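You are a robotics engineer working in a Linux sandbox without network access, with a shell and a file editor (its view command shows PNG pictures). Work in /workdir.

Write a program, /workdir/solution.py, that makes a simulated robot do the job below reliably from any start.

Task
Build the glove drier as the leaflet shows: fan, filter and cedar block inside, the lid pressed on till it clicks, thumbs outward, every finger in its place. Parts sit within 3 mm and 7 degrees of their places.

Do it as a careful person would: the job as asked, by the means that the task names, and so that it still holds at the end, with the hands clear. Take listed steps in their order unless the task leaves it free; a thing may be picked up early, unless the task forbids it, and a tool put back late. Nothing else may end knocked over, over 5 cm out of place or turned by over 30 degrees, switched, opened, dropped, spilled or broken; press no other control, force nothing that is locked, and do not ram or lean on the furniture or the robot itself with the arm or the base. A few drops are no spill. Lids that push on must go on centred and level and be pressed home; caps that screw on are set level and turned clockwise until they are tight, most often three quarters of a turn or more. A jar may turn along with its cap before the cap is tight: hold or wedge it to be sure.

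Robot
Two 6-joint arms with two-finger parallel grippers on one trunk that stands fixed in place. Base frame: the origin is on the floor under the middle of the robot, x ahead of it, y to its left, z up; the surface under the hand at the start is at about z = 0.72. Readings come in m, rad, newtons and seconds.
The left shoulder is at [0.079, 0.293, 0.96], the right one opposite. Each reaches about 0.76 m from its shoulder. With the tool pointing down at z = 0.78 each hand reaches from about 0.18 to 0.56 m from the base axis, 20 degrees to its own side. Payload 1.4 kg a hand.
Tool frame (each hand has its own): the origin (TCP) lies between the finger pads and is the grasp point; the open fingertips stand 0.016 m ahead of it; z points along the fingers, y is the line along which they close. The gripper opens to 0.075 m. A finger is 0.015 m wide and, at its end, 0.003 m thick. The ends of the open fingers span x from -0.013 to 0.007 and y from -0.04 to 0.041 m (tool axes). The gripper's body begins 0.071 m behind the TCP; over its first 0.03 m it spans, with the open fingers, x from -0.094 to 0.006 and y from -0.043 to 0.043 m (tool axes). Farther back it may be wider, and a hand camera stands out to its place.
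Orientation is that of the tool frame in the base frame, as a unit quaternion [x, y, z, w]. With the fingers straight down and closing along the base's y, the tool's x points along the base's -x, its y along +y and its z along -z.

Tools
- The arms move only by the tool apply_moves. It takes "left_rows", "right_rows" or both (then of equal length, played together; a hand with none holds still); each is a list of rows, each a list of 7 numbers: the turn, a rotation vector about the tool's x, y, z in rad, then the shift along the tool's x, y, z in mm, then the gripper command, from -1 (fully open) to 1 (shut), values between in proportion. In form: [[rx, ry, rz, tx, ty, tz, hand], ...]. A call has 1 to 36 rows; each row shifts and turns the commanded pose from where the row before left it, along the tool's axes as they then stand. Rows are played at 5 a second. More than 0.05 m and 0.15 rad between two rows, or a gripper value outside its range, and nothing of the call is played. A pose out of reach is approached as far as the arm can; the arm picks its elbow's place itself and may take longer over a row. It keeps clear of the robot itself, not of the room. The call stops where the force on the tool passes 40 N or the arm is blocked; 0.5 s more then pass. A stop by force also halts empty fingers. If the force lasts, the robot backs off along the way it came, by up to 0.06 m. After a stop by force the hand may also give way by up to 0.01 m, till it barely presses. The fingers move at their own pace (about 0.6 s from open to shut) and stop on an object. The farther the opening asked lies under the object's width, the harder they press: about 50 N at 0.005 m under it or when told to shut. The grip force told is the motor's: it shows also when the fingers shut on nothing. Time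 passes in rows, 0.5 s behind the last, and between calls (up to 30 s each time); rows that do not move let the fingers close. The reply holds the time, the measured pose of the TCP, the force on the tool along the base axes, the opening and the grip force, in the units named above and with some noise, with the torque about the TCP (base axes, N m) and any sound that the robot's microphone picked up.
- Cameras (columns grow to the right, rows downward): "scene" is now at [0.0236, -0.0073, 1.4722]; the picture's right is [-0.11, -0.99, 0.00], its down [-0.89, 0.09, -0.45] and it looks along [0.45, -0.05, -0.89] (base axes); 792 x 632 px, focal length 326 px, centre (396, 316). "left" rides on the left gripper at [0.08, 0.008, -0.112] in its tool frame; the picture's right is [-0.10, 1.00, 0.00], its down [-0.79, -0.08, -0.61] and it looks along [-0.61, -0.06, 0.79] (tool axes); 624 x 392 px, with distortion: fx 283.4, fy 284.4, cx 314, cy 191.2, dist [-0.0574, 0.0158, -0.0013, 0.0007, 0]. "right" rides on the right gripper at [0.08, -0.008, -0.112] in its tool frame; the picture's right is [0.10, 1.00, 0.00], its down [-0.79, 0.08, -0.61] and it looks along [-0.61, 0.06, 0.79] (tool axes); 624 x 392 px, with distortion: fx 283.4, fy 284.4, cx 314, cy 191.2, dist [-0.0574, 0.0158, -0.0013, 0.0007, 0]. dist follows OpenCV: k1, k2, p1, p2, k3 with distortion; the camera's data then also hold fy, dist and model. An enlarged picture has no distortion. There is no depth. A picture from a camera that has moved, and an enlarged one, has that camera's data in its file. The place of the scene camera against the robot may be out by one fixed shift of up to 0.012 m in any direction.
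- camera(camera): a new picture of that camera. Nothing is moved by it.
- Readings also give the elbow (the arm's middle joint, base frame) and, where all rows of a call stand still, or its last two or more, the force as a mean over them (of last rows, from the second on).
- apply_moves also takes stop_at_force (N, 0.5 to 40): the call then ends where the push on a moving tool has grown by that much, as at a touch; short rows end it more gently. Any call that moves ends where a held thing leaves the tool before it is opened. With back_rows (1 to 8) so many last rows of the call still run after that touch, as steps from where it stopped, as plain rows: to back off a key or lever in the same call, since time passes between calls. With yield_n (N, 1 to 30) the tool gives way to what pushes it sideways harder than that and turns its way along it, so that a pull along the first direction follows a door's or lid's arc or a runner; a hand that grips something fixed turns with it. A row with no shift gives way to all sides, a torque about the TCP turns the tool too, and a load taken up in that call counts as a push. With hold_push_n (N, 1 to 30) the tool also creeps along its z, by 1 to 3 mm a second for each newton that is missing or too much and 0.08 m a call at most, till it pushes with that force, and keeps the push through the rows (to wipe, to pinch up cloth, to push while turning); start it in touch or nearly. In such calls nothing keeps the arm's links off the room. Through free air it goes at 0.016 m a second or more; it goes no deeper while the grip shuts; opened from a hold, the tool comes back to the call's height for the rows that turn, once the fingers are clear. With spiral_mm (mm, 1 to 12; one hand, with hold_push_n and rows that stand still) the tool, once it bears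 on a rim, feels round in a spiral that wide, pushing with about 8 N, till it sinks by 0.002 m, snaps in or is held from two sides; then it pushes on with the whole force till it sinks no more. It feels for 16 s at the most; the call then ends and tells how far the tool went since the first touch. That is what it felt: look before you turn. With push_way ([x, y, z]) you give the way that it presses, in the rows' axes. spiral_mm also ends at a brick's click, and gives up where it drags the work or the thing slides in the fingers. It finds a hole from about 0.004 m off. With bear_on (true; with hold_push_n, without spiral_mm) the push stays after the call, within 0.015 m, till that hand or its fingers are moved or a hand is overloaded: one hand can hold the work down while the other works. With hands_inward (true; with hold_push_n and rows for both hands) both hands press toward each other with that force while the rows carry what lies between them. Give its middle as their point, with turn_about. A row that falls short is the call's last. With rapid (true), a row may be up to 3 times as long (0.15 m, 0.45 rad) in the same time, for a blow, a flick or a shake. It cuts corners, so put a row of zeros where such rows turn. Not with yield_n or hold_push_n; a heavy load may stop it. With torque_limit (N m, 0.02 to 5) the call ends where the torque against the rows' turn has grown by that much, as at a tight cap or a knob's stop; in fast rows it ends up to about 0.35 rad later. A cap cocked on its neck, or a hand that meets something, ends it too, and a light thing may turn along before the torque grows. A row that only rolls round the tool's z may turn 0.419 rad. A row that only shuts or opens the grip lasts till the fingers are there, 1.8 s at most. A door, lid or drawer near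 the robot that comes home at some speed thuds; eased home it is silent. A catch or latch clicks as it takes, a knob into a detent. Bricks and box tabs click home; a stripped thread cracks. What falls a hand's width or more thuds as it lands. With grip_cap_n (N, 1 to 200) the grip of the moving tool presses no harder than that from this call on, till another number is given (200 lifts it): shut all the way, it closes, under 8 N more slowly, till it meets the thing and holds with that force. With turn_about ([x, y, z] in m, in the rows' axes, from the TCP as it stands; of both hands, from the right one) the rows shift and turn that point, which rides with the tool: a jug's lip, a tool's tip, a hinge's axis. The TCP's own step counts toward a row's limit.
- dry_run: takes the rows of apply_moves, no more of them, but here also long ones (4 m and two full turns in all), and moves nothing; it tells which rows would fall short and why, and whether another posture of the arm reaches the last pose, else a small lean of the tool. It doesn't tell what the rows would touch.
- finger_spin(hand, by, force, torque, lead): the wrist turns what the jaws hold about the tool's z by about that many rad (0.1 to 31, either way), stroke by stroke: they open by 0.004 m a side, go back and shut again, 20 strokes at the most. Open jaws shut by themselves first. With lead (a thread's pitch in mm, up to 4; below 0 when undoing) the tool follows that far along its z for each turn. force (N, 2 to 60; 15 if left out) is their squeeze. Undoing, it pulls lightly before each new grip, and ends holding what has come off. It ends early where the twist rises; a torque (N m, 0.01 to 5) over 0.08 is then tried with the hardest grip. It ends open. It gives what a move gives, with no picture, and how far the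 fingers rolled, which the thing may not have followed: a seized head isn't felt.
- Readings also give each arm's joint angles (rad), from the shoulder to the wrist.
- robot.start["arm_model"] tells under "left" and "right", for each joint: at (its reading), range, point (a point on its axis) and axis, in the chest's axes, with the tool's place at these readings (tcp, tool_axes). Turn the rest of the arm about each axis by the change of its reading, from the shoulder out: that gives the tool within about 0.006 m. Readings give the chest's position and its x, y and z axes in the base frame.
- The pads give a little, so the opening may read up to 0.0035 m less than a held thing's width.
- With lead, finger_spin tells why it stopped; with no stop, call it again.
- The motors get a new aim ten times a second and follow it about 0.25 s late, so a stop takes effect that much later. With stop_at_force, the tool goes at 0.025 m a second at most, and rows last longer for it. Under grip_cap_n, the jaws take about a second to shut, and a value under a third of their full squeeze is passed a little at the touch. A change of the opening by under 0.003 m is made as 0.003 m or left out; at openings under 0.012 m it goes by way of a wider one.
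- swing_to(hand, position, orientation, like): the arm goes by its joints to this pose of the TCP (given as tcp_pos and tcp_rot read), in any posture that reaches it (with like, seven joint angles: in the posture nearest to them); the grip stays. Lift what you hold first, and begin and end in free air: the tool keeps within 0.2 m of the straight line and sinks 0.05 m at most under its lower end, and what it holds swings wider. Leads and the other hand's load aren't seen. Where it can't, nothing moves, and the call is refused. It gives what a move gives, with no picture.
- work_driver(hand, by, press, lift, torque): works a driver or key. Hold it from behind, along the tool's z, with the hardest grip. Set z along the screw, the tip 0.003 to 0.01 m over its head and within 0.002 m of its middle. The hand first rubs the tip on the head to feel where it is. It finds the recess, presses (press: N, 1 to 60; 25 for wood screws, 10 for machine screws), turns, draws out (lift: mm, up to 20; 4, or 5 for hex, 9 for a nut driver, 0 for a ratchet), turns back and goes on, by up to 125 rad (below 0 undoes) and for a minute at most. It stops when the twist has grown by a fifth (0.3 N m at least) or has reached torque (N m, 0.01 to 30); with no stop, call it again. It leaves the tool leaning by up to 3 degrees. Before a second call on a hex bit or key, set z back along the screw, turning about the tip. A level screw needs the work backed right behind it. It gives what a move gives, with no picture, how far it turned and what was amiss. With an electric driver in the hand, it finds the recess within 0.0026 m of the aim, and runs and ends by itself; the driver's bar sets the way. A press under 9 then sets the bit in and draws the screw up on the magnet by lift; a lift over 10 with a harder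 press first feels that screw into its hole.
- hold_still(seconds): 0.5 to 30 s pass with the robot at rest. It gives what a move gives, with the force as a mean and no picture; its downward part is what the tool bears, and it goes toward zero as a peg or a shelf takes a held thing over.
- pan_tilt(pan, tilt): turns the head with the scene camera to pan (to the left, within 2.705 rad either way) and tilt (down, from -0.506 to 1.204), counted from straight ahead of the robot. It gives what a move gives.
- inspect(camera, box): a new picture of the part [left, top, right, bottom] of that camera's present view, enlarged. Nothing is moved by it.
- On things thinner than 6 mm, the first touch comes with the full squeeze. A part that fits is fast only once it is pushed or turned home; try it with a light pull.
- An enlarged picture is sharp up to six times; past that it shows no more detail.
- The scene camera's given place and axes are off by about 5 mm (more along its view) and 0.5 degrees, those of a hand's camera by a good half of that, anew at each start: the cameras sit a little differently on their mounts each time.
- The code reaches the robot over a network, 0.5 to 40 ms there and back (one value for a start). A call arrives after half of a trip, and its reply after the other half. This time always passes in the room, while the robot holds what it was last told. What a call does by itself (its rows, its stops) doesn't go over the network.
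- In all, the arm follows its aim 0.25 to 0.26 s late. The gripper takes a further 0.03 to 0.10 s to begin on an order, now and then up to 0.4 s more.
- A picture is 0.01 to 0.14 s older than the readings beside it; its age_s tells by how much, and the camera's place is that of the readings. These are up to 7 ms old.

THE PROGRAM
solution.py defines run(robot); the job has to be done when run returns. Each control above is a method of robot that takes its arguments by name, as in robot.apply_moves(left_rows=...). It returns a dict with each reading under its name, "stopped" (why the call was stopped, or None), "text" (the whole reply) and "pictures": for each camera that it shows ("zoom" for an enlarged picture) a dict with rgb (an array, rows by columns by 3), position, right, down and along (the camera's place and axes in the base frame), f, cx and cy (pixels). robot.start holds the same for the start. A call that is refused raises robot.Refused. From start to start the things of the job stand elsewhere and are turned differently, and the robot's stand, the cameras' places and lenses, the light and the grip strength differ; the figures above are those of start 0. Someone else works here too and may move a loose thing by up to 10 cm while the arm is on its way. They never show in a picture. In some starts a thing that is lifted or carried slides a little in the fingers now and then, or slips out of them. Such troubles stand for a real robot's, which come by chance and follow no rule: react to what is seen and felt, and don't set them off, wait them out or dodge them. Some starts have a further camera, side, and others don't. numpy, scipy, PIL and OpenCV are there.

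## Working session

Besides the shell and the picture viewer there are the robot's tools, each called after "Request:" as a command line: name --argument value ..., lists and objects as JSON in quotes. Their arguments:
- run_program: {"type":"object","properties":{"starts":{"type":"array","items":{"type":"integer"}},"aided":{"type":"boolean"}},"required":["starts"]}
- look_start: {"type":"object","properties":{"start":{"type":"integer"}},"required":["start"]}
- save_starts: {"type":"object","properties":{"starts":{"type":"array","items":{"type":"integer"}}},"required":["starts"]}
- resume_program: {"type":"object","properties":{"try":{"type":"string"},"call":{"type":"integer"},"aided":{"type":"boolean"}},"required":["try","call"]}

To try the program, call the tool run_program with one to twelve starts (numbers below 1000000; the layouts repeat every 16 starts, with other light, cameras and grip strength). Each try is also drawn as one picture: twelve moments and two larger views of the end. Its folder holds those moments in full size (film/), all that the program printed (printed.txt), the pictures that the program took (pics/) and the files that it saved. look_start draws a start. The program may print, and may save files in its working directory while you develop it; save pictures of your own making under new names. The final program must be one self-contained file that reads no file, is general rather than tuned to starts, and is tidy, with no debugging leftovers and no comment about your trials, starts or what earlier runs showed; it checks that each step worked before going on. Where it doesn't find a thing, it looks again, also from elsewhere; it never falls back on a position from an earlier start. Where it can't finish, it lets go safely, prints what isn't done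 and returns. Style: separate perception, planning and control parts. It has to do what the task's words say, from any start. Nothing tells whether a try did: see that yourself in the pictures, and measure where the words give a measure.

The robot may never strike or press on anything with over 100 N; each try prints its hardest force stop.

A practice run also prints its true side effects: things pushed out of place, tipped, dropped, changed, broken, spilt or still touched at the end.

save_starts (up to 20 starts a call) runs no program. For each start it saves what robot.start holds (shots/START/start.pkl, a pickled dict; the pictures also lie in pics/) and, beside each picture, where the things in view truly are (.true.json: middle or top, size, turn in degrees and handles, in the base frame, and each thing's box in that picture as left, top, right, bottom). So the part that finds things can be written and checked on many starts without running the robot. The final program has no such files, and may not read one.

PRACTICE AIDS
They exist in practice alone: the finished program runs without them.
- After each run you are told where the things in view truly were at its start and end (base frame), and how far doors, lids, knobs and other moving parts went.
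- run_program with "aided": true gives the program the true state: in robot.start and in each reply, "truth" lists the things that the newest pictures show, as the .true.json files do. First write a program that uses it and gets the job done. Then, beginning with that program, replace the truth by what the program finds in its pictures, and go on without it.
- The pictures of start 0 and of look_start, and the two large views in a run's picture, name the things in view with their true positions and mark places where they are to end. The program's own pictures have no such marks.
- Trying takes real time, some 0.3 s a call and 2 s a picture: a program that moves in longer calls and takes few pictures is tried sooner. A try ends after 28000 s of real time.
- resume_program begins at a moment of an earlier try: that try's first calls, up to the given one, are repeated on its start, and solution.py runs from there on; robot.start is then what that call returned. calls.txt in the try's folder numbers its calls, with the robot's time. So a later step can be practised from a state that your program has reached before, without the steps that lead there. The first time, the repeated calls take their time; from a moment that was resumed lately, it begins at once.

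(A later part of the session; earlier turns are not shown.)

```bash
cd /workdir && cat src/h1_workplace.py src/h2_handling.py src/h3_job.py
```

```text
# ======================================================================================
# The job: keeping track of things
# ======================================================================================

class Workplace:
    """The robot's arms and head with what they know of the table, where parts of the given kinds are to be found."""

    def __init__(self, robot, kinds):
        self.kinds, self.world, self.head = kinds, World(), Head(robot)
        self.arms = [Arm(robot, name) for name in SIDES]
        self.overview, self.looks, self.spots, self.searched = None, [], None, None

    def obstacles(self, arm):
        others = [body for other in self.arms if other is not arm for body in other.hand() + other.limbs]
        return Obstacles(self.world.in_the_way(but=arm.held) + others)

    def travel(self, arm, q):
        """Take one arm to a posture, with the other out of its way."""
        for other in self.arms:
            if other is not arm:
                self.park(other)
        arm.travel(q, self.obstacles(arm))

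    def park(self, arm):
        if np.abs(arm.q - arm.rest).max() > .1:
            arm.travel(arm.rest, self.obstacles(arm))

    def missing(self):
        kinds = list(self.kinds)
        for part in self.world.parts:
            kinds.remove(part.kind)
        return kinds

    def _new_overview(self, view):
        return Survey(self.world, view, [body for arm in self.arms for body in arm.hand() + arm.limbs])

    def get_ready(self):
        """Clear the view, find the mat and the parts, and get to know the arms."""
        for arm in self.arms:
            arm.follow(timed(arm, [arm.q, arm.rest]))
        self._first_overview()
        self.overview.find(self.missing())
        self.overview.outline_clutter()
        for arm in self.arms:
            self._calibrate(arm)
        self.search_anew()
        self._clear_doubts()
        self.overview.outline_clutter()

    def _first_overview(self):
        """Turn the head one way after another till it makes out the mat, the base and the lid."""
        for pan, tilt in Head.POSES:
            self.head.turn(pan, tilt)
            view, self.world.parts, self.world.clutter = self.head.mosaic(), [], []
            try:
                locate_mat(self.world, view)
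            except Trouble as trouble:
                note(trouble)
                continue
            self.overview = self._new_overview(view)
            self.overview.outline_clutter()
            self.overview.find([BASE, LID])
            if len(self.world.parts) == 2:
                return
        raise Trouble("the drier's base and lid can't be found")

    def _calibrate(self, arm):
        """Learn where the camera sits on the gripper, and how the arm differs from its readings."""
        postures = [arm.model.readings(pose(rot(-Y * lean) @ rot(Z * yaw * arm.side) @ DOWNWARD,
                                            carry(self.world.mat.T, (x, y * arm.side, z))))
                    for x, y, z, yaw, lean in [(-.1, .08, .17, -.3, .1), (-.04, .1, .19, -.5, .6),
                                               (-.09, .28, .15, 1., .1), (-.08, .2, .15, -1.3, .15)]]
        for k, q in enumerate(q for q in postures if joint_room(q) > .03):
            self.travel(arm, q)
            if k == 0:
                views = [(arm.picture(), arm.width)]
                arm.set_grip(25 * MM)
                views.append((arm.picture(carry(arm.tool.T, box(.02, .03, (-.04, .02)))), arm.width))
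                locate_eye(arm, views)
                arm.set_grip(OPEN)
            look(self.world, arm)

    def survey(self, holders):
        """Look over the table again; gives the parts that aren't where they were, which are forgotten.

        The `holders` are the filled seats whose parts carry others, the base's first.
        """
        for arm in self.arms:
            self.park(arm)
        base, earlier, self.overview = holders[0].part, self.overview, self._new_overview(self.head.mosaic())
        self.overview.relocate(base, holders)
        gone = [part for part in self.world.parts if part is not base and not self.overview.confirms(part, earlier)]
        gone = [part for part in self.world.parts if any(part.hangs_from(other) for other in gone)]
        self.world.parts = [part for part in self.world.parts if part not in gone]
        if gone:
            self.search_anew()
        return gone

    def search_anew(self):
        """Forget where missing parts have been looked for."""
        self.spots = self.world.table_spots()
        self.searched = np.zeros(len(self.spots))

    def find_missing(self, open_seats):
        for seat in open_seats:
            if seat.kind in self.missing() and not any(seat.guides(part) for part in self.world.parts):
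                self.overview.find_in(seat)
        known = list(self.world.parts)
        self.overview.find(self.missing())
        for part in self.world.parts:
            part.doubtful |= part not in known
        self._clear_doubts()

    def _look_closer(self, spot, instead_of=None):
        """Look for what is missing about a spot, through a hand's camera and from a new side; gives that survey."""
        earlier = [self.overview] + [survey for there, survey in self.looks if norm(there - spot) < .04]
        arm, q = plan_view(self.world, self.arms, spot, np.array([survey.eye for survey in earlier]))
        self.travel(arm, q)
        look(self.world, arm)
        view = arm.picture(spot + box(.06, .06, .025) * (2.5 if instead_of and instead_of.kind.large else 1))
        view.frame = arm.eye.copy()
        if instead_of:
            self.world.parts.remove(instead_of)
        survey = Survey(self.world, view, arm.hand(), earlier[-1])
        self.looks.append((spot, survey))
        survey.find(self.missing(), [instead_of] if instead_of else [])
        return survey

    def _likeliest_spot(self):
        """Where to look next for what is missing, if anywhere: the more often a spot was seen, the less it promises."""
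        promise = self.overview.promise(self.spots, self.missing()) * .08 ** self.searched
        nearness = np.exp(-(norm(self.spots[:, None] - self.spots) / .04) ** 2)
        return self.spots[(nearness @ promise * promise ** .5).argmax()] if promise.max() > 1.7 else None

    def _clear_doubts(self):
        """Look closer at doubtful parts, and then, while any is missing, at the likeliest places first."""
        checked, self.looks = [], []
        while True:
            doubtful = [part for part in self.world.parts if part.doubtful
                        and sum(norm(part.middle - spot) < .03 for spot in checked) < 2]
            spot = doubtful[0].middle if doubtful else self._likeliest_spot() if self.missing() else None
            if spot is None:
                return
            checked.append(spot)
            distance = norm((self.spots - spot)[:, :2])
            seen = distance < .035
            try:
                seen |= self._look_closer(spot, *doubtful[:1]).sees(self.spots) & (distance < .07)
            except Trouble as trouble:
                note(f"no closer look: {trouble}")
            self.searched += seen * (not doubtful)
# ======================================================================================
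# The job: taking parts up and putting them in their places
# ======================================================================================

def strayed(part, grasp):
    """Whether a held part sits in the fingers so differently from a grasp that plans for it no longer hold."""
    off = twist(grasp.T, inv(part.local))
    return norm(off[:3]) > 3.5 * MM or norm(off[3:]) > 6 * DEG


def check_hold(arm):
    if arm.width < 3 * MM:
        raise Trouble(f"the {arm.held.name} has left the fingers")


def take_hold(place, part, visit):
    """Shut the fingers on a part, after making sure from close by where it is."""
    arm, grasp, world = visit.arm, visit.grasp, place.world
    part.T = part.T @ visit.symmetry
    planned, arm.opening = part.T, visit.opening

    def tool_at(distance):
        return backed_off(part.T @ grasp.T @ visit.skew, visit.way, distance)

    def see(**leeway):
        before = part.T
        share, count = look(world, arm, corners_of(part), [world.loose_prior(part, **leeway)], place.head)[part]
        if share < .4 or count < 12:
            part.T, part.doubtful = before, True
            raise Trouble(f"the {part.name} isn't seen where it was")
        if norm(twist(planned, part.T) / np.repeat([8 * MM, 12 * DEG], 3)) > 1:
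            raise Trouble(f"the {part.name} stands otherwise than was thought")

    place.travel(arm, arm.posture_for(tool_at(visit.STAND_OFF)))
    see()
    arm.glide(tool_at(28 * MM))
    arm.settle(tool_at(28 * MM), np.zeros(3), 2 * MM, 2 * DEG, height=5 * MM, tries=3)
    see(place=1 * MM, angle=1.5 * DEG)
    arm.glide(tool_at(1 * MM), 6 * MM)
    arm.settle(tool_at(0), np.zeros(3), 1.2 * MM, 1.2 * DEG)
    miss = twist(tool_at(0), arm.tool.T)
    if norm(miss[:3]) > 6 * MM:
        raise Trouble(f"the hand stays {norm(miss[:3]) / MM:.0f} mm short of the {part.name}")
    arm.set_grip(0, part.kind.squeeze)
    if not -4.5 * MM < arm.width - grasp.width < 2.5 * MM:
        width, part.doubtful = arm.width, True
        arm.set_grip(visit.opening)
        raise Trouble(f"the fingers shut to {width / MM:.0f} mm on the {part.name}")
    off = twist(tool_at(0), arm.tool.T) * [1, 0, 1, 0, 1, 0]
    part.parent, part.local, arm.held, arm.heard = arm.tool, inv(twisted(grasp.T, off)), part, ""


def lift(place, arm, height):
    arm.glide(moved(arm.tool.T, height * Z), 6 * MM)
    check_hold(arm)
    look(place.world, arm, corners_of(arm.held), [in_hand_prior(arm)], place.head)


def let_go(visit):
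    arm = visit.arm
    arm.held.hang_from(None)
    arm.held = None
    arm.set_grip(min(visit.opening, visit.grasp.width + 10 * MM))
    arm.glide(backed_off(arm.tool.T, visit.way, visit.STAND_OFF), 6 * MM)


class Placing:
    """Setting a held part down at the pose T on the mat."""

    def __init__(self, place, visit, T):
        self.place, self.visit, self.arm, self.part, self._T = place, visit, visit.arm, visit.arm.held, T
        self.kind, self.hover = self.part.kind, 20 * MM

    @property
    def T(self):
        return self._T

    def tool_at(self, gap, yaw=0.):
        """The tool's pose when the part is that far above its place, and turned by that much."""
        T = pose(rot(Z * yaw) @ self.T[:3, :3], self.T[:3, 3] + gap * Z)
        return T @ self.visit.symmetry @ inv(self.part.local)

    def see(self, loose):
        check_hold(self.arm)
        look(self.place.world, self.arm, corners_of(self.part), [in_hand_prior(self.arm, loose)], self.place.head)

    def approach(self):
        self.place.travel(self.arm, self.arm.posture_for(self.tool_at(self.hover)))
        self.see(1.)

    def finish(self):
        arm, part = self.arm, self.part
        arm.glide(self.tool_at(5 * MM), 4 * MM)
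        arm.settle(self.tool_at(3 * MM), part.local[:3, 3], 3 * MM, .8 * DEG)
        arm.glide(self.tool_at(-1.5 * MM), 2 * MM, False)
        let_go(self.visit)
        self.place.world.put_down(part, part.middle + Z)
        look(self.place.world, arm, corners_of(part), [self.place.world.loose_prior(part)], self.place.head)


class Fitting(Placing):
    """Putting a held part into its seat and pressing it home."""

    def __init__(self, place, visit, seat):
        super().__init__(place, visit, None)
        self.seat, self.hover = seat, self.kind.sinks + 15 * MM

    @property
    def T(self):
        return self.seat.T

    @property
    def gap(self):
        return self.seat.misfit(self.part)[1]

    def see(self, loose):
        """Look at the part and at what it goes onto; the latter has to be where it is thought to be."""
        check_hold(self.arm)
        priors = [in_hand_prior(self.arm, loose)] + drier_priors(self.seat.holder)
        focus = np.vstack([corners_of(self.part), carry(self.T, box(.02, .02, (-.005, .02)))])
        found = look(self.place.world, self.arm, focus, priors, self.place.head)
        shares, counts = np.array([found[part] for part in found if part.hangs_from(self.seat.base)]).T
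        if shares @ counts < .4 * counts.sum():
            raise Trouble("the drier isn't seen where it was")

    def line_up(self, yaw=0.):
        """Stand just above the seat's mouth, so that lowering leads into it."""
        arm, mouth, point = self.arm, self.kind.sinks, self.part.local[:3, 3]
        arm.glide(self.tool_at(mouth + 7 * MM, yaw), 3 * MM)
        arm.settle(self.tool_at(mouth, yaw), point, 1 * MM, .8 * DEG, 6 * MM, 3 * MM, 5)
        self.see(.4)
        arm.settle(self.tool_at(mouth, yaw), point, .8 * MM, .8 * DEG, 6 * MM, 3 * MM, 8)

    def enter(self):
        """Lower the part through the seat's mouth, feeling for that if it bears on the rim; tells whether it is in."""
        arm, mouth = self.arm, self.kind.sinks
        self.line_up()
        arm.lower(self.gap - mouth + 3 * MM)
        arm.lower(4 * MM)
        if self.gap > mouth - 3.5 * MM and self.seat.misfit(self.part)[0] < 3 * MM:
            arm.push(-Z, np.clip(self.kind.push, 2, 10), 3, spiral_mm=4 if self.kind.push else 3)
        self.see(.6)
        aside, gap, angle = self.seat.misfit(self.part)
        return aside < 3.5 * MM and gap < mouth - 2.5 * MM and angle < 7 * DEG

    def press(self):
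        """Push the part home, the harder the more often that has been tried; the lid has to be heard to click."""
        arm, seat = self.arm, self.seat
        force, seat.presses = self.kind.forces[min(seat.presses, len(self.kind.forces) - 1)], seat.presses + 1
        arm.glide(self.tool_at(min(self.gap, 1 * MM)), 3 * MM, False)
        for _ in range(3 if self.kind is LID else int(force > 0)):
            if force > 10:
                arm.bear(-Z * force, self.T[:3, 3])
            arm.push(-Z, force, 10)
            if self.clicked():
                break

    def clicked(self):
        self.seat.clicked |= "snap" in self.arm.heard or "click" in self.arm.heard
        return self.seat.clicked

    def finish(self):
        for _ in range(4):
            if self.seat.guides(self.part) or self.enter():
                break
            self.arm.glide(moved(self.arm.tool.T, (self.hover - self.gap) * Z), 4 * MM)
            self.see(2.)
            if strayed(self.part, self.visit.grasp):
                raise Trouble(f"the {self.seat.name} has shifted in the fingers")
        else:
            raise Trouble(f"the {self.seat.name} doesn't enter its seat")
        self.press()
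        self.part.T = self.T @ shift(0, 0, max(self.gap, 0)) @ self.visit.symmetry
        let_go(self.visit)
        self.check()

    def check(self):
        """With the hand clear, make sure that the part sits in its seat; if it isn't seen there, find out how it stands."""
        part, seat = self.part, self.seat
        part.T = part.T @ inv(self.visit.symmetry)
        part.hang_from(seat.holder.part)
        for leeway, swing, least in ((.3 * MM, .4 * DEG, .55), (3 * MM, 2 * DEG, .4)):
            priors = [Prior(part, (leeway, leeway, 2 * MM), swing, pivot=np.zeros(3))] + drier_priors(seat.holder)
            share, count = look(self.place.world, self.arm, corners_of(part), priors, self.place.head)[part]
            aside, gap, angle = seat.misfit(part)
            if share > least and aside < 2 * MM and -3 * MM < gap < 1.9 * MM and angle < 4 * DEG:
                break
        else:
            part.hang_from(None)
            part.doubtful = share < .5
            raise Trouble(f"the {seat.name} doesn't sit right")
        if self.kind is LID and not self.clicked() and (gap > .7 * MM or seat.presses < 3):
            part.hang_from(None)
            raise Trouble("the lid hasn't clicked")
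        part.T, seat.part = blend(seat.T, part.T, .3), part


class Slotting(Fitting):
    """The filter has next to no play, neither between the base's walls nor between the ribs further down."""

    RIBS = 27.3 * MM

    def enter(self):
        """Go in between the walls askew, turn straight so that they centre the filter, and rock it into the slots."""
        arm, point = self.arm, self.part.local[:3, 3]
        askew = max((22 * DEG, -22 * DEG), key=lambda yaw: joint_room(arm.model.readings(self.tool_at(self.hover, yaw))))
        self.line_up(askew)
        for yaw in (askew, askew * .45):
            arm.glide(self.tool_at(self.RIBS + 5.5 * MM, yaw), 3 * MM)
            arm.settle(self.tool_at(self.RIBS + 5.5 * MM, yaw), point, 1 * MM, .8 * DEG, height=1 * MM)
        arm.glide(self.tool_at(self.RIBS + 5.5 * MM), 3 * MM, False)
        self.see(.6)
        arm.settle(self.tool_at(self.RIBS), point, 1 * MM, .6 * DEG, 3.5 * MM, 1.5 * MM, 4)
        arm.lower(self.gap - self.RIBS + 1 * MM)
        for swing in np.array([2, 3, 3, 4, 4]) * DEG:
            arm.rock(Z, point, swing)
            arm.lower(1 * MM, 1)
            self.see(1.)
            if self.gap < self.RIBS - 2.5 * MM and self.seat.misfit(self.part)[2] < 1.5 * DEG:
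                return True
        return False
# ======================================================================================
# The job: the leaflet, step by step
# ======================================================================================

class Builder:
    MOST_SETBACKS, MOST_GOES = 8, 20

    def __init__(self, robot):
        self.foundation, self.steps = leaflet_steps()
        self.place = Workplace(robot, [seat.kind for seat in [self.foundation] + self.steps])
        self.world, self.arms = self.place.world, self.place.arms
        self.errands = 6

    def left_to_do(self):
        return [seat for seat in self.steps if seat.part is None]

    def loose_parts(self):
        return [part for part in self.world.parts if not part.hangs_from(self.foundation.part)]

    def build(self):
        self.place.get_ready()
        self.foundation.part = self.world.all_of(BASE)[0]
        self.carry_on()

    def carry_on(self):
        goes, setbacks = [], []
        while True:
            self.take_stock()
            if not self.left_to_do():
                return
            seat = self.left_to_do()[0]
            if setbacks.count(seat) >= self.MOST_SETBACKS or goes.count(seat) >= self.MOST_GOES:
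                raise Trouble(f"the {seat.name} couldn't be fitted")
            goes.append(seat)
            try:
                self.work_on(seat)
            except Trouble as trouble:
                note(f"{seat.name}: {trouble}")
                setbacks.append(seat)
                self.free_hands()

    def take_stock(self):
        """Check that everything, fitted or loose, is still where it was, and find again what isn't."""
        gone = self.place.survey([seat for seat in dict.fromkeys(step.holder for step in self.steps) if seat.part])
        for part in gone:
            note(f"the {part.name} isn't where it was")
        for seat in self.steps:
            if seat.part in gone:
                seat.part = None
        self.place.find_missing([seat for seat in self.left_to_do() if seat.holder.part])

    def choose(self, seat):
        """The loose part that is best moved next on the way to filling a seat, and the leg that moves it."""
        errand = self.errands > 0 and self.fetch_early()
        self.errands = self.errands - 1 if errand else 0
        if errand:
            return errand
        parts = [part for part in self.loose_parts() if part.kind is seat.kind]
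        if not parts:
            self.place.search_anew()
            raise Trouble("it can't be found")
        parts.sort(key=lambda part: -part.middle[1] - seat.guides(part))
        cost, chosen, leg = np.inf, None, None
        for grasps, part in itertools.product((seat.kind.grasps, seat.kind.all_grasps), parts):
            if cost > (REGRASP_TOLL + 3 if grasps is seat.kind.grasps else 3 * REGRASP_TOLL):
                its_cost, its_leg = Planner(self.world, part, self.arms, grasps).transfer(seat)
                if its_cost < cost:
                    cost, chosen, leg = its_cost, part, its_leg
        return (chosen, leg) if leg else self.make_room(parts[:1])

    def aside(self, part, shun):
        """A leg that takes a part to a handier place on the mat, away from the parts to `shun`."""
        seat = next(seat for seat in self.left_to_do() if seat.kind is part.kind)
        return Planner(self.world, part, self.arms, part.kind.all_grasps).transfer(seat, shun)[1]

    def hardship(self, part, ghosts=()):
        """The cost of the easiest way to take a part up."""
        start = Planner(self.world, part, self.arms, part.kind.all_grasps, ghosts=ghosts).start()
        return start.best.min() if start.best_visit() else np.inf

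    def fetch_early(self):
        """A part that will be hard to get at once the drier has grown before it, and a leg that fetches it now."""
        ghosts = [Frame(seat.T, None, seat.kind.shape) for seat in self.left_to_do()]
        base = self.foundation.part
        for part in self.loose_parts():
            if part.middle[0] > base.middle[0] and not any(seat.kind is part.kind for seat in self.steps[:4]):
                later = self.hardship(part, ghosts)
                leg = later > 4.5 and self.hardship(part) + 2 < later and self.aside(part, [base])
                if leg:
                    return part, leg
        return None

    def make_room(self, blocked):
        """A part that stands in the way of the last of the `blocked` ones, and a leg that takes it aside."""
        part = blocked[-1]
        movable = [other for other in self.loose_parts() if other not in blocked and not other.kind.large
                   and norm(other.middle - part.middle) < .19 + other.shape.reach]
        visit = Planner(self.world, part, self.arms, part.kind.all_grasps, movable).start().best_visit()
        if not visit or not visit.blockers or len(blocked) > 3:
            raise Trouble(f"no hand can get at the {part.name}")
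        for other in visit.blockers:
            leg = self.aside(other, blocked)
            if leg:
                return other, leg
        return self.make_room(blocked + visit.blockers[:1])

    def work_on(self, seat):
        """Take a part to a seat, or to a place from which it can be taken there."""
        part, (visit, stop, next_visit) = self.choose(seat)
        arm = visit.arm
        attempted = part.T @ visit.symmetry @ visit.grasp.T @ visit.skew
        try:
            take_hold(self.place, part, visit)
            if seat.guides(part) and (seat.presses < len(part.kind.forces) or part.kind is LID):
                visit.symmetry = seat.symmetry_of(part)
                return Fitting(self.place, visit, seat).finish()
            lift(self.place, arm, 25 * MM + seat.guides(part) * part.kind.sinks)
            placing = self.approach(next_visit, seat if stop is None else None, stop)
            attempted = placing.tool_at(0)
            placing.finish()
        except Trouble:
            arm.failures.append(attempted)
            raise

    def approach(self, visit, seat, stop):
        """Bring the held part over its seat or its stop; where it slides in the fingers, plan anew."""
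        arm, part = visit.arm, visit.arm.held
        for _ in range(4):
            if strayed(part, visit.grasp):
                stop, visit = Planner(self.world, part, [arm], [arm.grasp()]).release(seat)
            if stop is None:
                placing = (Slotting if part.kind is FILTER else Fitting)(self.place, visit, seat)
            else:
                placing = Placing(self.place, visit, stop)
            placing.approach()
            if not strayed(part, visit.grasp):
                return placing
        raise Trouble(f"the {part.name} keeps sliding in the fingers")

    def free_hands(self):
        """After trouble: back away, and set down what is still held."""
        for arm in self.arms:
            for last_try in (False, False, True):
                try:
                    self._free(arm, last_try)
                    break
                except Trouble as trouble:
                    note(f"freeing the {arm.name} hand: {trouble}")

    def _free(self, arm, at_once):
        part = arm.held
        if part:
            arm.set_grip(0, part.kind.squeeze)
        if part and (arm.width < 3 * MM or at_once):
            self.world.parts.remove(part)
            self.place.search_anew()
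            arm.held = part = None
            arm.set_grip(min(arm.width + 15 * MM, OPEN))
        if part is None:
            return arm.back_away()
        seats = [seat for seat in self.steps if seat.kind is part.kind and seat.holder.part and not seat.part]
        if any(seat.misfit(part)[0] < 6 * MM and seat.misfit(part)[1] < .6 * part.kind.sinks for seat in seats):
            return let_go(Visit(arm, None, arm.grasp(), OPEN, 0))
        lift(self.place, arm, 35 * MM)
        stop, visit = Planner(self.world, part, [arm], [arm.grasp()]).release()
        self.approach(visit, None, stop).finish()


def run(robot):
    builder = Builder(robot)
    try:
        builder.build()
    except (Trouble, robot.Refused) as trouble:
        note(f"giving up: {trouble}")
        builder.free_hands()
    left = builder.left_to_do()
    note("not done: " + ", ".join(seat.name for seat in left) if left else "the glove drier is built")
```

```bash
cd /workdir && cat src/f_planning.py
```

```text
# ======================================================================================
# Planning: grasps, regrasps and paths
# ======================================================================================

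def hand_points():
    """Points over the fingers and the gripper's body, which finger each rides on, and the berth each needs."""
    points, rides = [np.r_[GRIPPER.skin(15 * MM), CAMERA_MOUNT.skin(12 * MM)]], [0]
    for side, finger in zip((1, -1), FINGERS):
        fine, coarse = finger.skin(3 * MM), finger.skin(8 * MM)
        points.append(np.r_[fine[fine[:, 2] > -15 * MM], coarse[coarse[:, 2] <= -15 * MM]])
        rides.append(side)
    rides, points = np.repeat(rides, [len(p) for p in points]), np.vstack(points)
    return points, rides, .055 * (12 * MM - points[:, 2])


HAND_POINTS, HAND_RIDES, HAND_BERTH = hand_points()
EXTREMES = np.unique((HAND_POINTS @ np.r_[box(1, .3, (.2, 3)), box(1, 1, (-1, .3)), box(.2, 1, (.1, 1))].T).argmax(0))
HAND_EXTREMES, EXTREME_RIDES = np.c_[HAND_POINTS[EXTREMES], np.ones(len(EXTREMES))], HAND_RIDES[EXTREMES]
LIMB_BALLS = [(1, np.linspace((0, 0, .16), (0, 0, UPPER_ARM), 3), .06),
              (2, np.linspace((0, 0, .03), (FOREARM[0], 0, FOREARM[1]), 7), .055),
              (3, np.linspace((0, 0, 0), (0, 0, -WRIST), 3), .05),
              (3, np.linspace((.03, 0, -.02), (.06, 0, -WRIST), 3), .048)]


class Obstacles:
    """Bodies to keep clear of, as a flat list of solids."""

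    def __init__(self, bodies):
        self.planes, corners = [], []
        for body in bodies:
            T = body.T
            for solid in body.shape.bulk:
                self.planes.append(solid.planes @ inv(T))
                corners.append(carry(T, solid.corners))
        self.low, self.high = np.array([c.min(0) for c in corners]), np.array([c.max(0) for c in corners])

    def gaps(self, points, berth, enough):
        """The room that points of shape (poses, n, 3) have beyond their berth, for each pose, up to `enough`."""
        berth = np.broadcast_to(berth, points.shape[:2]).ravel()
        flat, gaps = points.reshape(-1, 3), np.full(len(berth), enough)
        low, high = flat - (berth + enough)[:, None], flat + (berth + enough)[:, None]
        for k in np.flatnonzero(((self.low < high.max(0)) & (self.high > low.min(0))).all(1)):
            near = np.flatnonzero(low[:, 2] < self.high[k, 2])
            near = near[((low[near] < self.high[k]) & (high[near] > self.low[k])).all(1)]
            depth = (flat[near] @ self.planes[k][:, :3].T + self.planes[k][:, 3]).max(1)
            gaps[near] = np.minimum(gaps[near], depth - berth[near])
        return gaps.reshape(points.shape[:2]).min(1)

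    def arm_gaps(self, arm, q, opening, enough, load=None):
        """The room left round an arm, and the points of its `load` in the tool's axes, at postures (n, 6)."""
        def placed(T, points):
            return points @ T[:, :3, :3].transpose(0, 2, 1) + T[:, None, :3, 3]

        frames = arm.model.frames(q)
        sets = [(frames[link], balls, radius) for link, balls, radius in LIMB_BALLS]
        sets.append((frames[6], HAND_POINTS + np.outer(HAND_RIDES, Y) * opening / 2, HAND_BERTH))
        if load is not None:
            sets.append((frames[6], load, 0.))
        return np.min([self.gaps(placed(T, points), berth, enough) for T, points, berth in sets], 0)


def backed_off(tool, way, distance):
    """Tool poses moved back along the fingers (way 0) or straight up (way 1)."""
    T = tool.copy()
    T[..., :3, 3] += (Z if way else -tool[..., :3, 2]) * distance
    return T


def likeness(tools, other):
    """1 for poses that are the same as another, falling to 0 at about 40 mm or 30 degrees from it."""
    return np.maximum(1 - norm(tools[..., :3, 3] - other[:3, 3]) / .04 - norm(norm(tools[..., :3, :3] - other[:3, :3])) / .8, 0)


def near_trunk(arm, q):
    """Whether, at any of these postures, the robot may refuse to bring its hand so close to itself."""
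    return q[:, 2].max() > 2.3 or Obstacles([Frame(shape=TRUNK)]).arm_gaps(arm, q, OPEN, .1).min() < 40 * MM


class Visit:
    """How an arm holds a part at one place, and how it comes and goes there with open fingers.

    The tool comes in turned from the grasp by `skew`, and the part is left to settle between the shutting
    fingers. The `blockers` are loose parts that have to be taken out of its way first.
    """

    STAND_OFF = 45 * MM

    def __init__(self, arm, symmetry, grasp, opening, way, skew=np.eye(4), blockers=()):
        self.arm, self.symmetry, self.grasp, self.opening, self.way = arm, symmetry, grasp, opening, way
        self.skew, self.blockers, self.allowed = skew, blockers, False


class Station:
    """A pose at which a part is taken up or set down, with a cost for each arm, symmetry and grasp.

    The costs start from the postures alone; `examine` adds what the obstacles have to say.
    """

    SKEWS = [(0, 0), (10, 0), (-10, 0), (0, 14), (0, -14), (12, 15), (12, -15), (-12, 15), (-12, -15)]

    def __init__(self, planner, T, rise, push=0., toll=0., askew=False):
        self.kind, self.grasps, self.arms, self.obstacles = planner.kind, planner.grasps, planner.arms, planner.obstacles
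        self.T, self.rise, self.visits, self.movable = T, rise, {}, planner.movable
        self.itself = Obstacles([Frame(T, None, self.kind.shape)])
        angles = np.array(self.SKEWS if askew else self.SKEWS[:1]) * DEG
        self.skews = np.array([shift(0, 0, 8 * MM) @ pose(rot([x, 0, z])) @ shift(0, 0, -8 * MM) for x, z in angles])
        tools = (T @ self.kind.symmetries)[:, None, None] @ planner.holds @ self.skews[:, None]
        self.tools = tools.reshape(-1, len(self.grasps), 4, 4)
        lean = np.arccos(np.clip(-self.tools[..., 2, 2], -1, 1))
        lever = norm((self.tools[..., :3, 3] - self.tools[..., :3, :3] @ (.044, 0, .22) - T[:3, 3])[..., :2])
        cost = (lean / (50 * DEG)) ** 2 + (lever / .1) ** 2 * push / 28 + toll + [grasp.cost / 2 for grasp in self.grasps]
        cost += np.tile(norm(angles) / (4 * DEG), len(self.kind.symmetries))[:, None] * (1 + planner.widths / .1)
        clear = self._roughly_clear(planner)
        self.costs = np.full((len(self.arms), *cost.shape), np.inf)
        for costs, arm in zip(self.costs, self.arms):
            costs[clear] = cost[clear] + self._posture_costs(arm, self.tools[clear], 1 if push else .5)
        self.best = self.costs.min(1)

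    def _roughly_clear(self, planner):
        """At which of the tool's poses the outermost points of the hand meet nothing."""
        hand = self.tools @ HAND_EXTREMES.T + self.tools[..., 1:2] * np.outer(planner.widths / 2, EXTREME_RIDES)[:, None]
        hand = hand[..., :3, :].swapaxes(-1, -2)
        clear = hand[..., 2].min(-1) > planner.world.mat.T[2, 3] - MAT_THICKNESS
        if clear.any():
            clear[clear] = self.obstacles.gaps(hand[clear], HAND_BERTH[EXTREMES], MM) > 0
        return clear

    def _posture_costs(self, arm, tools, care):
        """Postures near a joint's end cost more; so do a stretched or folded elbow and poses that have failed."""
        q = np.array([arm.model.readings(backed_off(tools, 1, height)) for height in (0, self.rise)])
        room, stretch = joint_room(q).min(0), np.maximum(1.5 - q[..., 2].min(0), 0)
        cost = 2 * (np.maximum(.3 - room, 0) / .25) ** 2 + care * (stretch / .4) ** 2 + 2 * np.maximum(q[0, ..., 2] - 2.3, 0)
        cost = cost + 1.5 * sum(likeness(tools, failed) for failed in arm.failures)
        return np.where(room > .05, cost, np.inf)

    def examine(self, a, g):
        """The visit for this arm and grasp; None if looking at it has changed its cost."""
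        s = self.costs[a, :, g].argmin()
        if (a, s, g) not in self.visits:
            self.costs[a, s, g] += self._find_visit(a, s, g)
        elif self._allowed(self.visits[a, s, g], self.tools[s, g]):
            return self.visits[a, s, g]
        else:
            self.costs[a, s, g] = np.inf
            self.costs[a] += .5 * likeness(self.tools, self.tools[s, g])
        self.best[a] = self.costs[a].min(0)
        return None

    def best_visit(self, most=np.inf):
        """The cheapest visit that stands examination, if that costs less than `most`."""
        while self.best.min() < most:
            visit = self.examine(*np.unravel_index(self.best.argmin(), self.best.shape))
            if visit:
                return visit
        return None

    def _find_visit(self, a, s, g):
        """Choose the way in and the opening of the fingers; gives the cost of the room and the view that they leave."""
        arm, grasp, tool = self.arms[a], self.grasps[g], self.tools[s, g]
        ample, least = 6 * MM, np.inf
        lifted = arm.model.readings(np.array([backed_off(tool, 1, self.rise * k) for k in (0, .5, 1)]))
        spare = self.obstacles.arm_gaps(arm, lifted, grasp.width, ample).min()
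        for way, play in itertools.product((0, 1), (9 * MM, 5 * MM, 2.5 * MM)) if spare > 0 else ():
            handicap, opening = .15 * way + (9 * MM - play) * 60, min(grasp.width + 2 * play, OPEN)
            if handicap >= least:
                continue
            q = arm.model.readings(np.array([backed_off(tool, way, Visit.STAND_OFF * k) for k in (0, .2, .45, .7, 1)]))
            if joint_room(q).min() > .03 and self.itself.arm_gaps(arm, q, opening, ample).min() > -1 * MM:
                gap = min(spare, self.obstacles.arm_gaps(arm, q, opening, ample).min())
                blockers = [part for part, bulk in self.movable.items()
                            if gap > 0 and bulk.arm_gaps(arm, np.r_[q, lifted], opening, ample).min() < MM]
                cost = handicap + 2 * (1 - gap / ample) ** 2 + 2 * REGRASP_TOLL * len(blockers)
                cost += self._blindness(arm, backed_off(tool, way, 28 * MM)) if gap > 0 else np.inf
                if cost < least:
                    least, (symmetry, skew) = cost, divmod(s, len(self.skews))
                    self.visits[a, s, g] = Visit(arm, self.kind.symmetries[symmetry], grasp, opening, way, self.skews[skew], blockers)
        return least

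    def _blindness(self, arm, tool):
        """A cost for other things hiding the part from the hand's camera, and for that looking too flat or too steeply."""
        eye, shape = tool @ arm.eye.local, self.kind.shape
        targets = carry(self.T, shape.centre + box(1, 1, 1) * (shape.high - shape.low) * .35)
        rays = np.linspace(eye[:3, 3], targets, 30, axis=1)[:, 2:-2]
        hidden = (self.obstacles.gaps(rays, 0., MM) < 0).mean()
        slant, askance = angle_between(eye[:3, 2], -Z) / DEG, np.arccos(abs(eye[:3, 2] @ self.T[:3, 2])) / DEG
        return 5 * hidden ** 3 + (max(slant - 50, 0) / 25) ** 2 + (max(32 - askance, 0) / 30) ** 2 * self.kind.round

    def _allowed(self, visit, tool):
        """Ask the robot, once, whether it will come this close to its own body."""
        if not visit.allowed:
            arm, poses = visit.arm, [tool, backed_off(tool, visit.way, visit.STAND_OFF), backed_off(tool, 1, self.rise)]
            visit.allowed = all(arm.allows(nudged(arm, q, -6 * MM * X)[None])
                                for q in arm.model.readings(np.array(poses)) if near_trunk(arm, q[None]))
        return visit.allowed


REGRASP_TOLL = 3.


def cheapest_chain(best, stopovers):
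    """The cost and the links (station, hold, station) of the best way from station 0 to station 1.

    `best` has the cost of each hold, that is of each arm with each grasp, at each station.
    """
    holding, sources, history, totals = best[0], np.zeros(best.shape[1], int), [], []
    for count in range(max(stopovers) + 1):
        arrival = holding + best
        history.append((sources, arrival.argmin(1)))
        totals.append(arrival[1].min() if count in stopovers else np.inf)
        departure = arrival.min(1)[:, None] + REGRASP_TOLL + best
        departure[:2] = np.inf
        holding, sources = departure.min(0), departure.argmin(0)
    links, station = [], 1
    for sources, holds in history[np.argmin(totals)::-1]:
        links.insert(0, (sources[holds[station]], holds[station], station))
        station = links[0][0]
    return min(totals), links


def cheapest_route(stations, stopovers, most=np.inf):
    """The cost and the first leg (visit, next station, visit there) of the best way from station 0 to station 1."""
    best, shape = np.array([station.best.ravel() for station in stations]), stations[0].best.shape
    while True:
        cost, links = cheapest_chain(best, stopovers)
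        if cost >= most:
            return np.inf, None
        visits = []
        for source, hold, target in links:
            for n in (source, target):
                visits.append(stations[n].examine(*np.unravel_index(hold, shape)))
                best[n] = stations[n].best.ravel()
        if all(visits):
            return cost, (visits[0], stations[links[0][2]], visits[1])


def free_spots(world, part, count=5, shun=()):
    """Places on the mat, well apart and away from the parts to `shun`, with the most room round them."""
    spots = carry(world.mat.T, grid((.16, .02), (.38, .02), 0, 0, 0, 0)[:, :3] + (-.06, 0, 0))
    spots = spots[np.abs(carry(inv(world.mat.T), spots)[:, 0] + .06) < .17 - part.shape.reach]
    spots = spots[spots[:, 0] > .28]
    things = [body for body in world.in_the_way(but=part) if body not in (world.mat, world.table)]
    room = Obstacles(things).gaps(spots[:, None] + np.outer([8, 50, 150], Z) * MM, 0., .12)
    fittings = np.vstack([s.corners for s in world.mat.shape.solids[2:]])
    room = np.minimum(room, norm(spots[:, None] - carry(world.mat.T, fittings)).min(1) + 15 * MM)
    room -= np.abs(spots[:, 0] - .33) * .1
    for other in shun:
        room[norm(spots - other.middle) < .19 + part.shape.reach] = 0
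    chosen = []
    while len(chosen) < count and room.max() > min(part.shape.reach, 24 * MM):
        chosen.append(spots[room.argmax()])
        room[norm(spots - chosen[-1]) < .09] = 0
    return chosen


class Planner:
    """Ways to move one part with some arms and grasps, counting on the `movable` parts being taken out of the way.

    A leg is (the visit that takes it up, the pose on the mat where it is set down or None for its seat, the visit there).
    `ghosts` are further bodies to keep clear of.
    """

    def __init__(self, world, part, arms, grasps, movable=(), ghosts=()):
        self.world, self.part, self.kind, self.arms, self.grasps = world, part, part.kind, arms, grasps
        self.holds, self.widths = np.array([grasp.T for grasp in grasps]), np.array([grasp.width for grasp in grasps])
        self.movable = {other: Obstacles([other]) for other in movable}
        self.obstacles = Obstacles([body for body in world.in_the_way(but=part) if body not in movable] + list(ghosts))

    def start(self):
        return Station(self, self.part.T, 25 * MM, askew=self.grasps is self.kind.all_grasps)

    def _stopovers(self, shun=()):
        """Poses on the mat at which the part may be set down to be taken up another way."""
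        kind, stations = self.kind, []
        for spot, up in itertools.product(free_spots(self.world, self.part, shun=shun), kind.ups):
            upright = up[2] == 1
            for yaw in np.arange(0, 2 * np.pi / (len(kind.symmetries) if upright else 1), 30 * DEG):
                T = kind.resting(up, yaw, spot)
                skin = carry(moved(T, 3 * MM * Z), kind.shape.skin(5 * MM))
                if self.obstacles.gaps(skin[None], np.minimum(8 * MM, skin[:, 2] - spot[2] - MM), MM)[0] > 0:
                    stations.append(Station(self, T, 20 * MM, toll=0 if upright else 1))
        return stations

    def _goal(self, seat):
        return Station(self, seat.T, self.kind.sinks + 15 * MM, self.kind.push)

    def transfer(self, seat, shun=()):
        """The cost of getting the part into a seat, and the first leg of that.

        With parts to `shun`, the first leg only takes it to a place on the mat away from these.
        """
        ends = [self.start(), self._goal(seat)]
        cost, leg = (np.inf, None) if shun else cheapest_route(ends, [0], REGRASP_TOLL + 3)
        if not leg and all(station.best_visit() for station in ends):
            cost, leg = cheapest_route(ends + self._stopovers(shun), range(bool(shun), 4))
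        return cost, leg and (leg[0], None if leg[1] is ends[1] else leg[1].T, leg[2])

    def release(self, seat=None):
        """The rest of a leg for a part that is held: into the seat if that can be, else onto the mat."""
        visit = seat and self._goal(seat).best_visit(6)
        if visit:
            return None, visit
        stations = [station for station in self._stopovers() if station.best_visit(20)]
        if not stations:
            raise Trouble(f"there is nowhere to put the {self.part.name} as it is held")
        station = min(stations, key=lambda station: station.best.min())
        return station.T, station.best_visit()


def plan_view(world, arms, spot, beside):
    """An arm and a posture from which its camera sees a spot well, from another side than the points `beside` do."""
    ways = np.array([rot(Z * bearing) @ rot(Y * slant) @ Z for bearing in np.arange(0, 360, 20) * DEG
                     for slant in np.array([8, 22, 36, 50]) * DEG])
    eyes = np.array([pose(aligning(Z, -way) @ rot(Z * roll) @ rot(-X * 14 * DEG), spot + way * distance) for way in ways
                     for distance in (.24, .3) for roll in np.arange(0, 360, 30) * DEG])
    ways = unit(eyes[:, :3, 3] - spot)
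    parallax = np.arccos(np.clip((ways @ unit(beside - spot).T).max(1), -1, 1))
    obstacles, choices = Obstacles(world.in_the_way()), []
    for arm in arms:
        postures = arm.model.readings(eyes @ inv(arm.eye.local))
        room = joint_room(postures)
        costs = np.maximum(40 * DEG - parallax, 0) * 3 + 3 * np.abs(.87 - ways[:, 2]) + np.maximum(.3 - room, 0) * 2
        choices += [(costs[k], arm, postures[k], eyes[k, :3, 3]) for k in np.flatnonzero(room > .06)]
    for _, arm, q, eye in sorted(choices, key=lambda choice: choice[0]):
        targets = spot + box(.02, .02, (.01, .01))
        distances, _, _ = cast_rays(eye, unit(targets - eye), [body for body in world.bodies() if body.shape.reach > .1])
        if (distances > norm(targets - eye)).all() and arm.model.pose(q)[2, 3] > world.mat.T[2, 3] + .11:
            if obstacles.arm_gaps(arm, q[None], OPEN, .03)[0] > .02 and (not near_trunk(arm, q[None]) or arm.allows(q[None])):
                return arm, q
    raise Trouble("no hand can look there")


def nudged(arm, q, by):
    """A posture near q that moves the tool by about that much, keeping its attitude as far as it can."""
    goal, weight = moved(tool_pose(q, arm.side), by), np.r_[1, 1, 1, .08, .08, .08]
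    for _ in range(8):
        T = tool_pose(q, arm.side)
        miss = np.r_[goal[:3, 3] - T[:3, 3], rotvec(goal[:3, :3] @ T[:3, :3].T)] * weight
        J = jacobian(q, arm.side) * weight[:, None]
        q = q + np.linalg.solve(J.T @ J + .002 * np.eye(6), J.T @ miss)
        q = np.clip(q, JOINT_RANGE[:, 0] + [.1, .1, .6, .1, .3, .1], JOINT_RANGE[:, 1] - [.1, .1, .2, .1, .3, .1])
    return q


def timed(arm, corners, speed=1.):
    """One posture for each row along a chain of postures, with a soft start and stop."""
    dense = np.vstack([np.linspace(a, b, 12, endpoint=False) for a, b in zip(corners, corners[1:])] + [corners[-1]])
    tools = tool_pose(dense, arm.side)
    swing = norm(np.diff(tools[:, :3, :3], axis=0).reshape(-1, 9)) / np.sqrt(2)
    effort = np.max([np.abs(np.diff(dense, axis=0)).max(1) / .11, norm(np.diff(tools[:, :3, 3], axis=0)) / .035,
                     swing / .11], 0)
    clock = np.r_[0, np.cumsum(effort / speed + 1e-9)]
    ticks = np.linspace(0, clock[-1], int(clock[-1]) + 2)
    rows = np.array([np.interp(ticks, clock, joint) for joint in dense.T]).T
    rows = np.vstack([rows[:1], rows, rows[-1:], rows[-1:]])
    return (rows[:-2] + rows[1:-1] + rows[2:]) / 3


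def plan_path(arm, goal, obstacles, opening, load=None):
    """Postures, one for each row, that take the arm to the goal posture well clear of everything."""
    start, ample = arm.q, 22 * MM
    ends = arm.model.pose(np.array([start, goal]))[:, :3, 3]
    end_gaps = obstacles.arm_gaps(arm, np.array([start, goal]), opening, ample, load)

    def chains():
        yield [start, goal]
        for rise, inward in itertools.product((.0, .03, .06, .1, .15, .2), (0, .07)):
            top = max(ends[:, 2].min() + rise, min(ends[:, 2].max(), ends[:, 2].min() + .08) + rise / 2)
            yield [start] + [nudged(arm, q, (-inward * (p[0] > .3), 0, max(top - p[2], rise / 3)))
                             for q, p in zip((start, goal), ends)] + [goal]
        random = np.random.default_rng(0)
        for _ in range(60):
            yield [start] + [nudged(arm, q, random.normal((0, 0, .08), .06))
                             for q in (start, (start + goal) / 2, goal)] + [goal]

    least, best = np.inf, None
    for tries, chain in enumerate(chains()):
        path = timed(arm, chain)
        dense = np.linspace(np.vstack([start, path[:-1]]), path, 2, endpoint=False, axis=1).reshape(-1, 6)
        away = norm(arm.model.pose(dense)[:, None, :3, 3] - ends)
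        wanted = np.minimum((end_gaps - 2 * MM + .25 * away).min(1), ample)
        gaps = obstacles.arm_gaps(arm, dense, opening, ample, load)
        lack = (wanted - gaps).max() if (gaps > np.minimum(wanted, 2 * MM)).all() else np.inf
        if lack < least and (not near_trunk(arm, path) or arm.allows(path[::-len(path) // 30][::-1])):
            least, best = lack, path
        if least < (1 if tries < 13 else 8) * MM:
            break
    if best is None:
        raise Trouble(f"no clear way for the {arm.name} arm")
    return best
```

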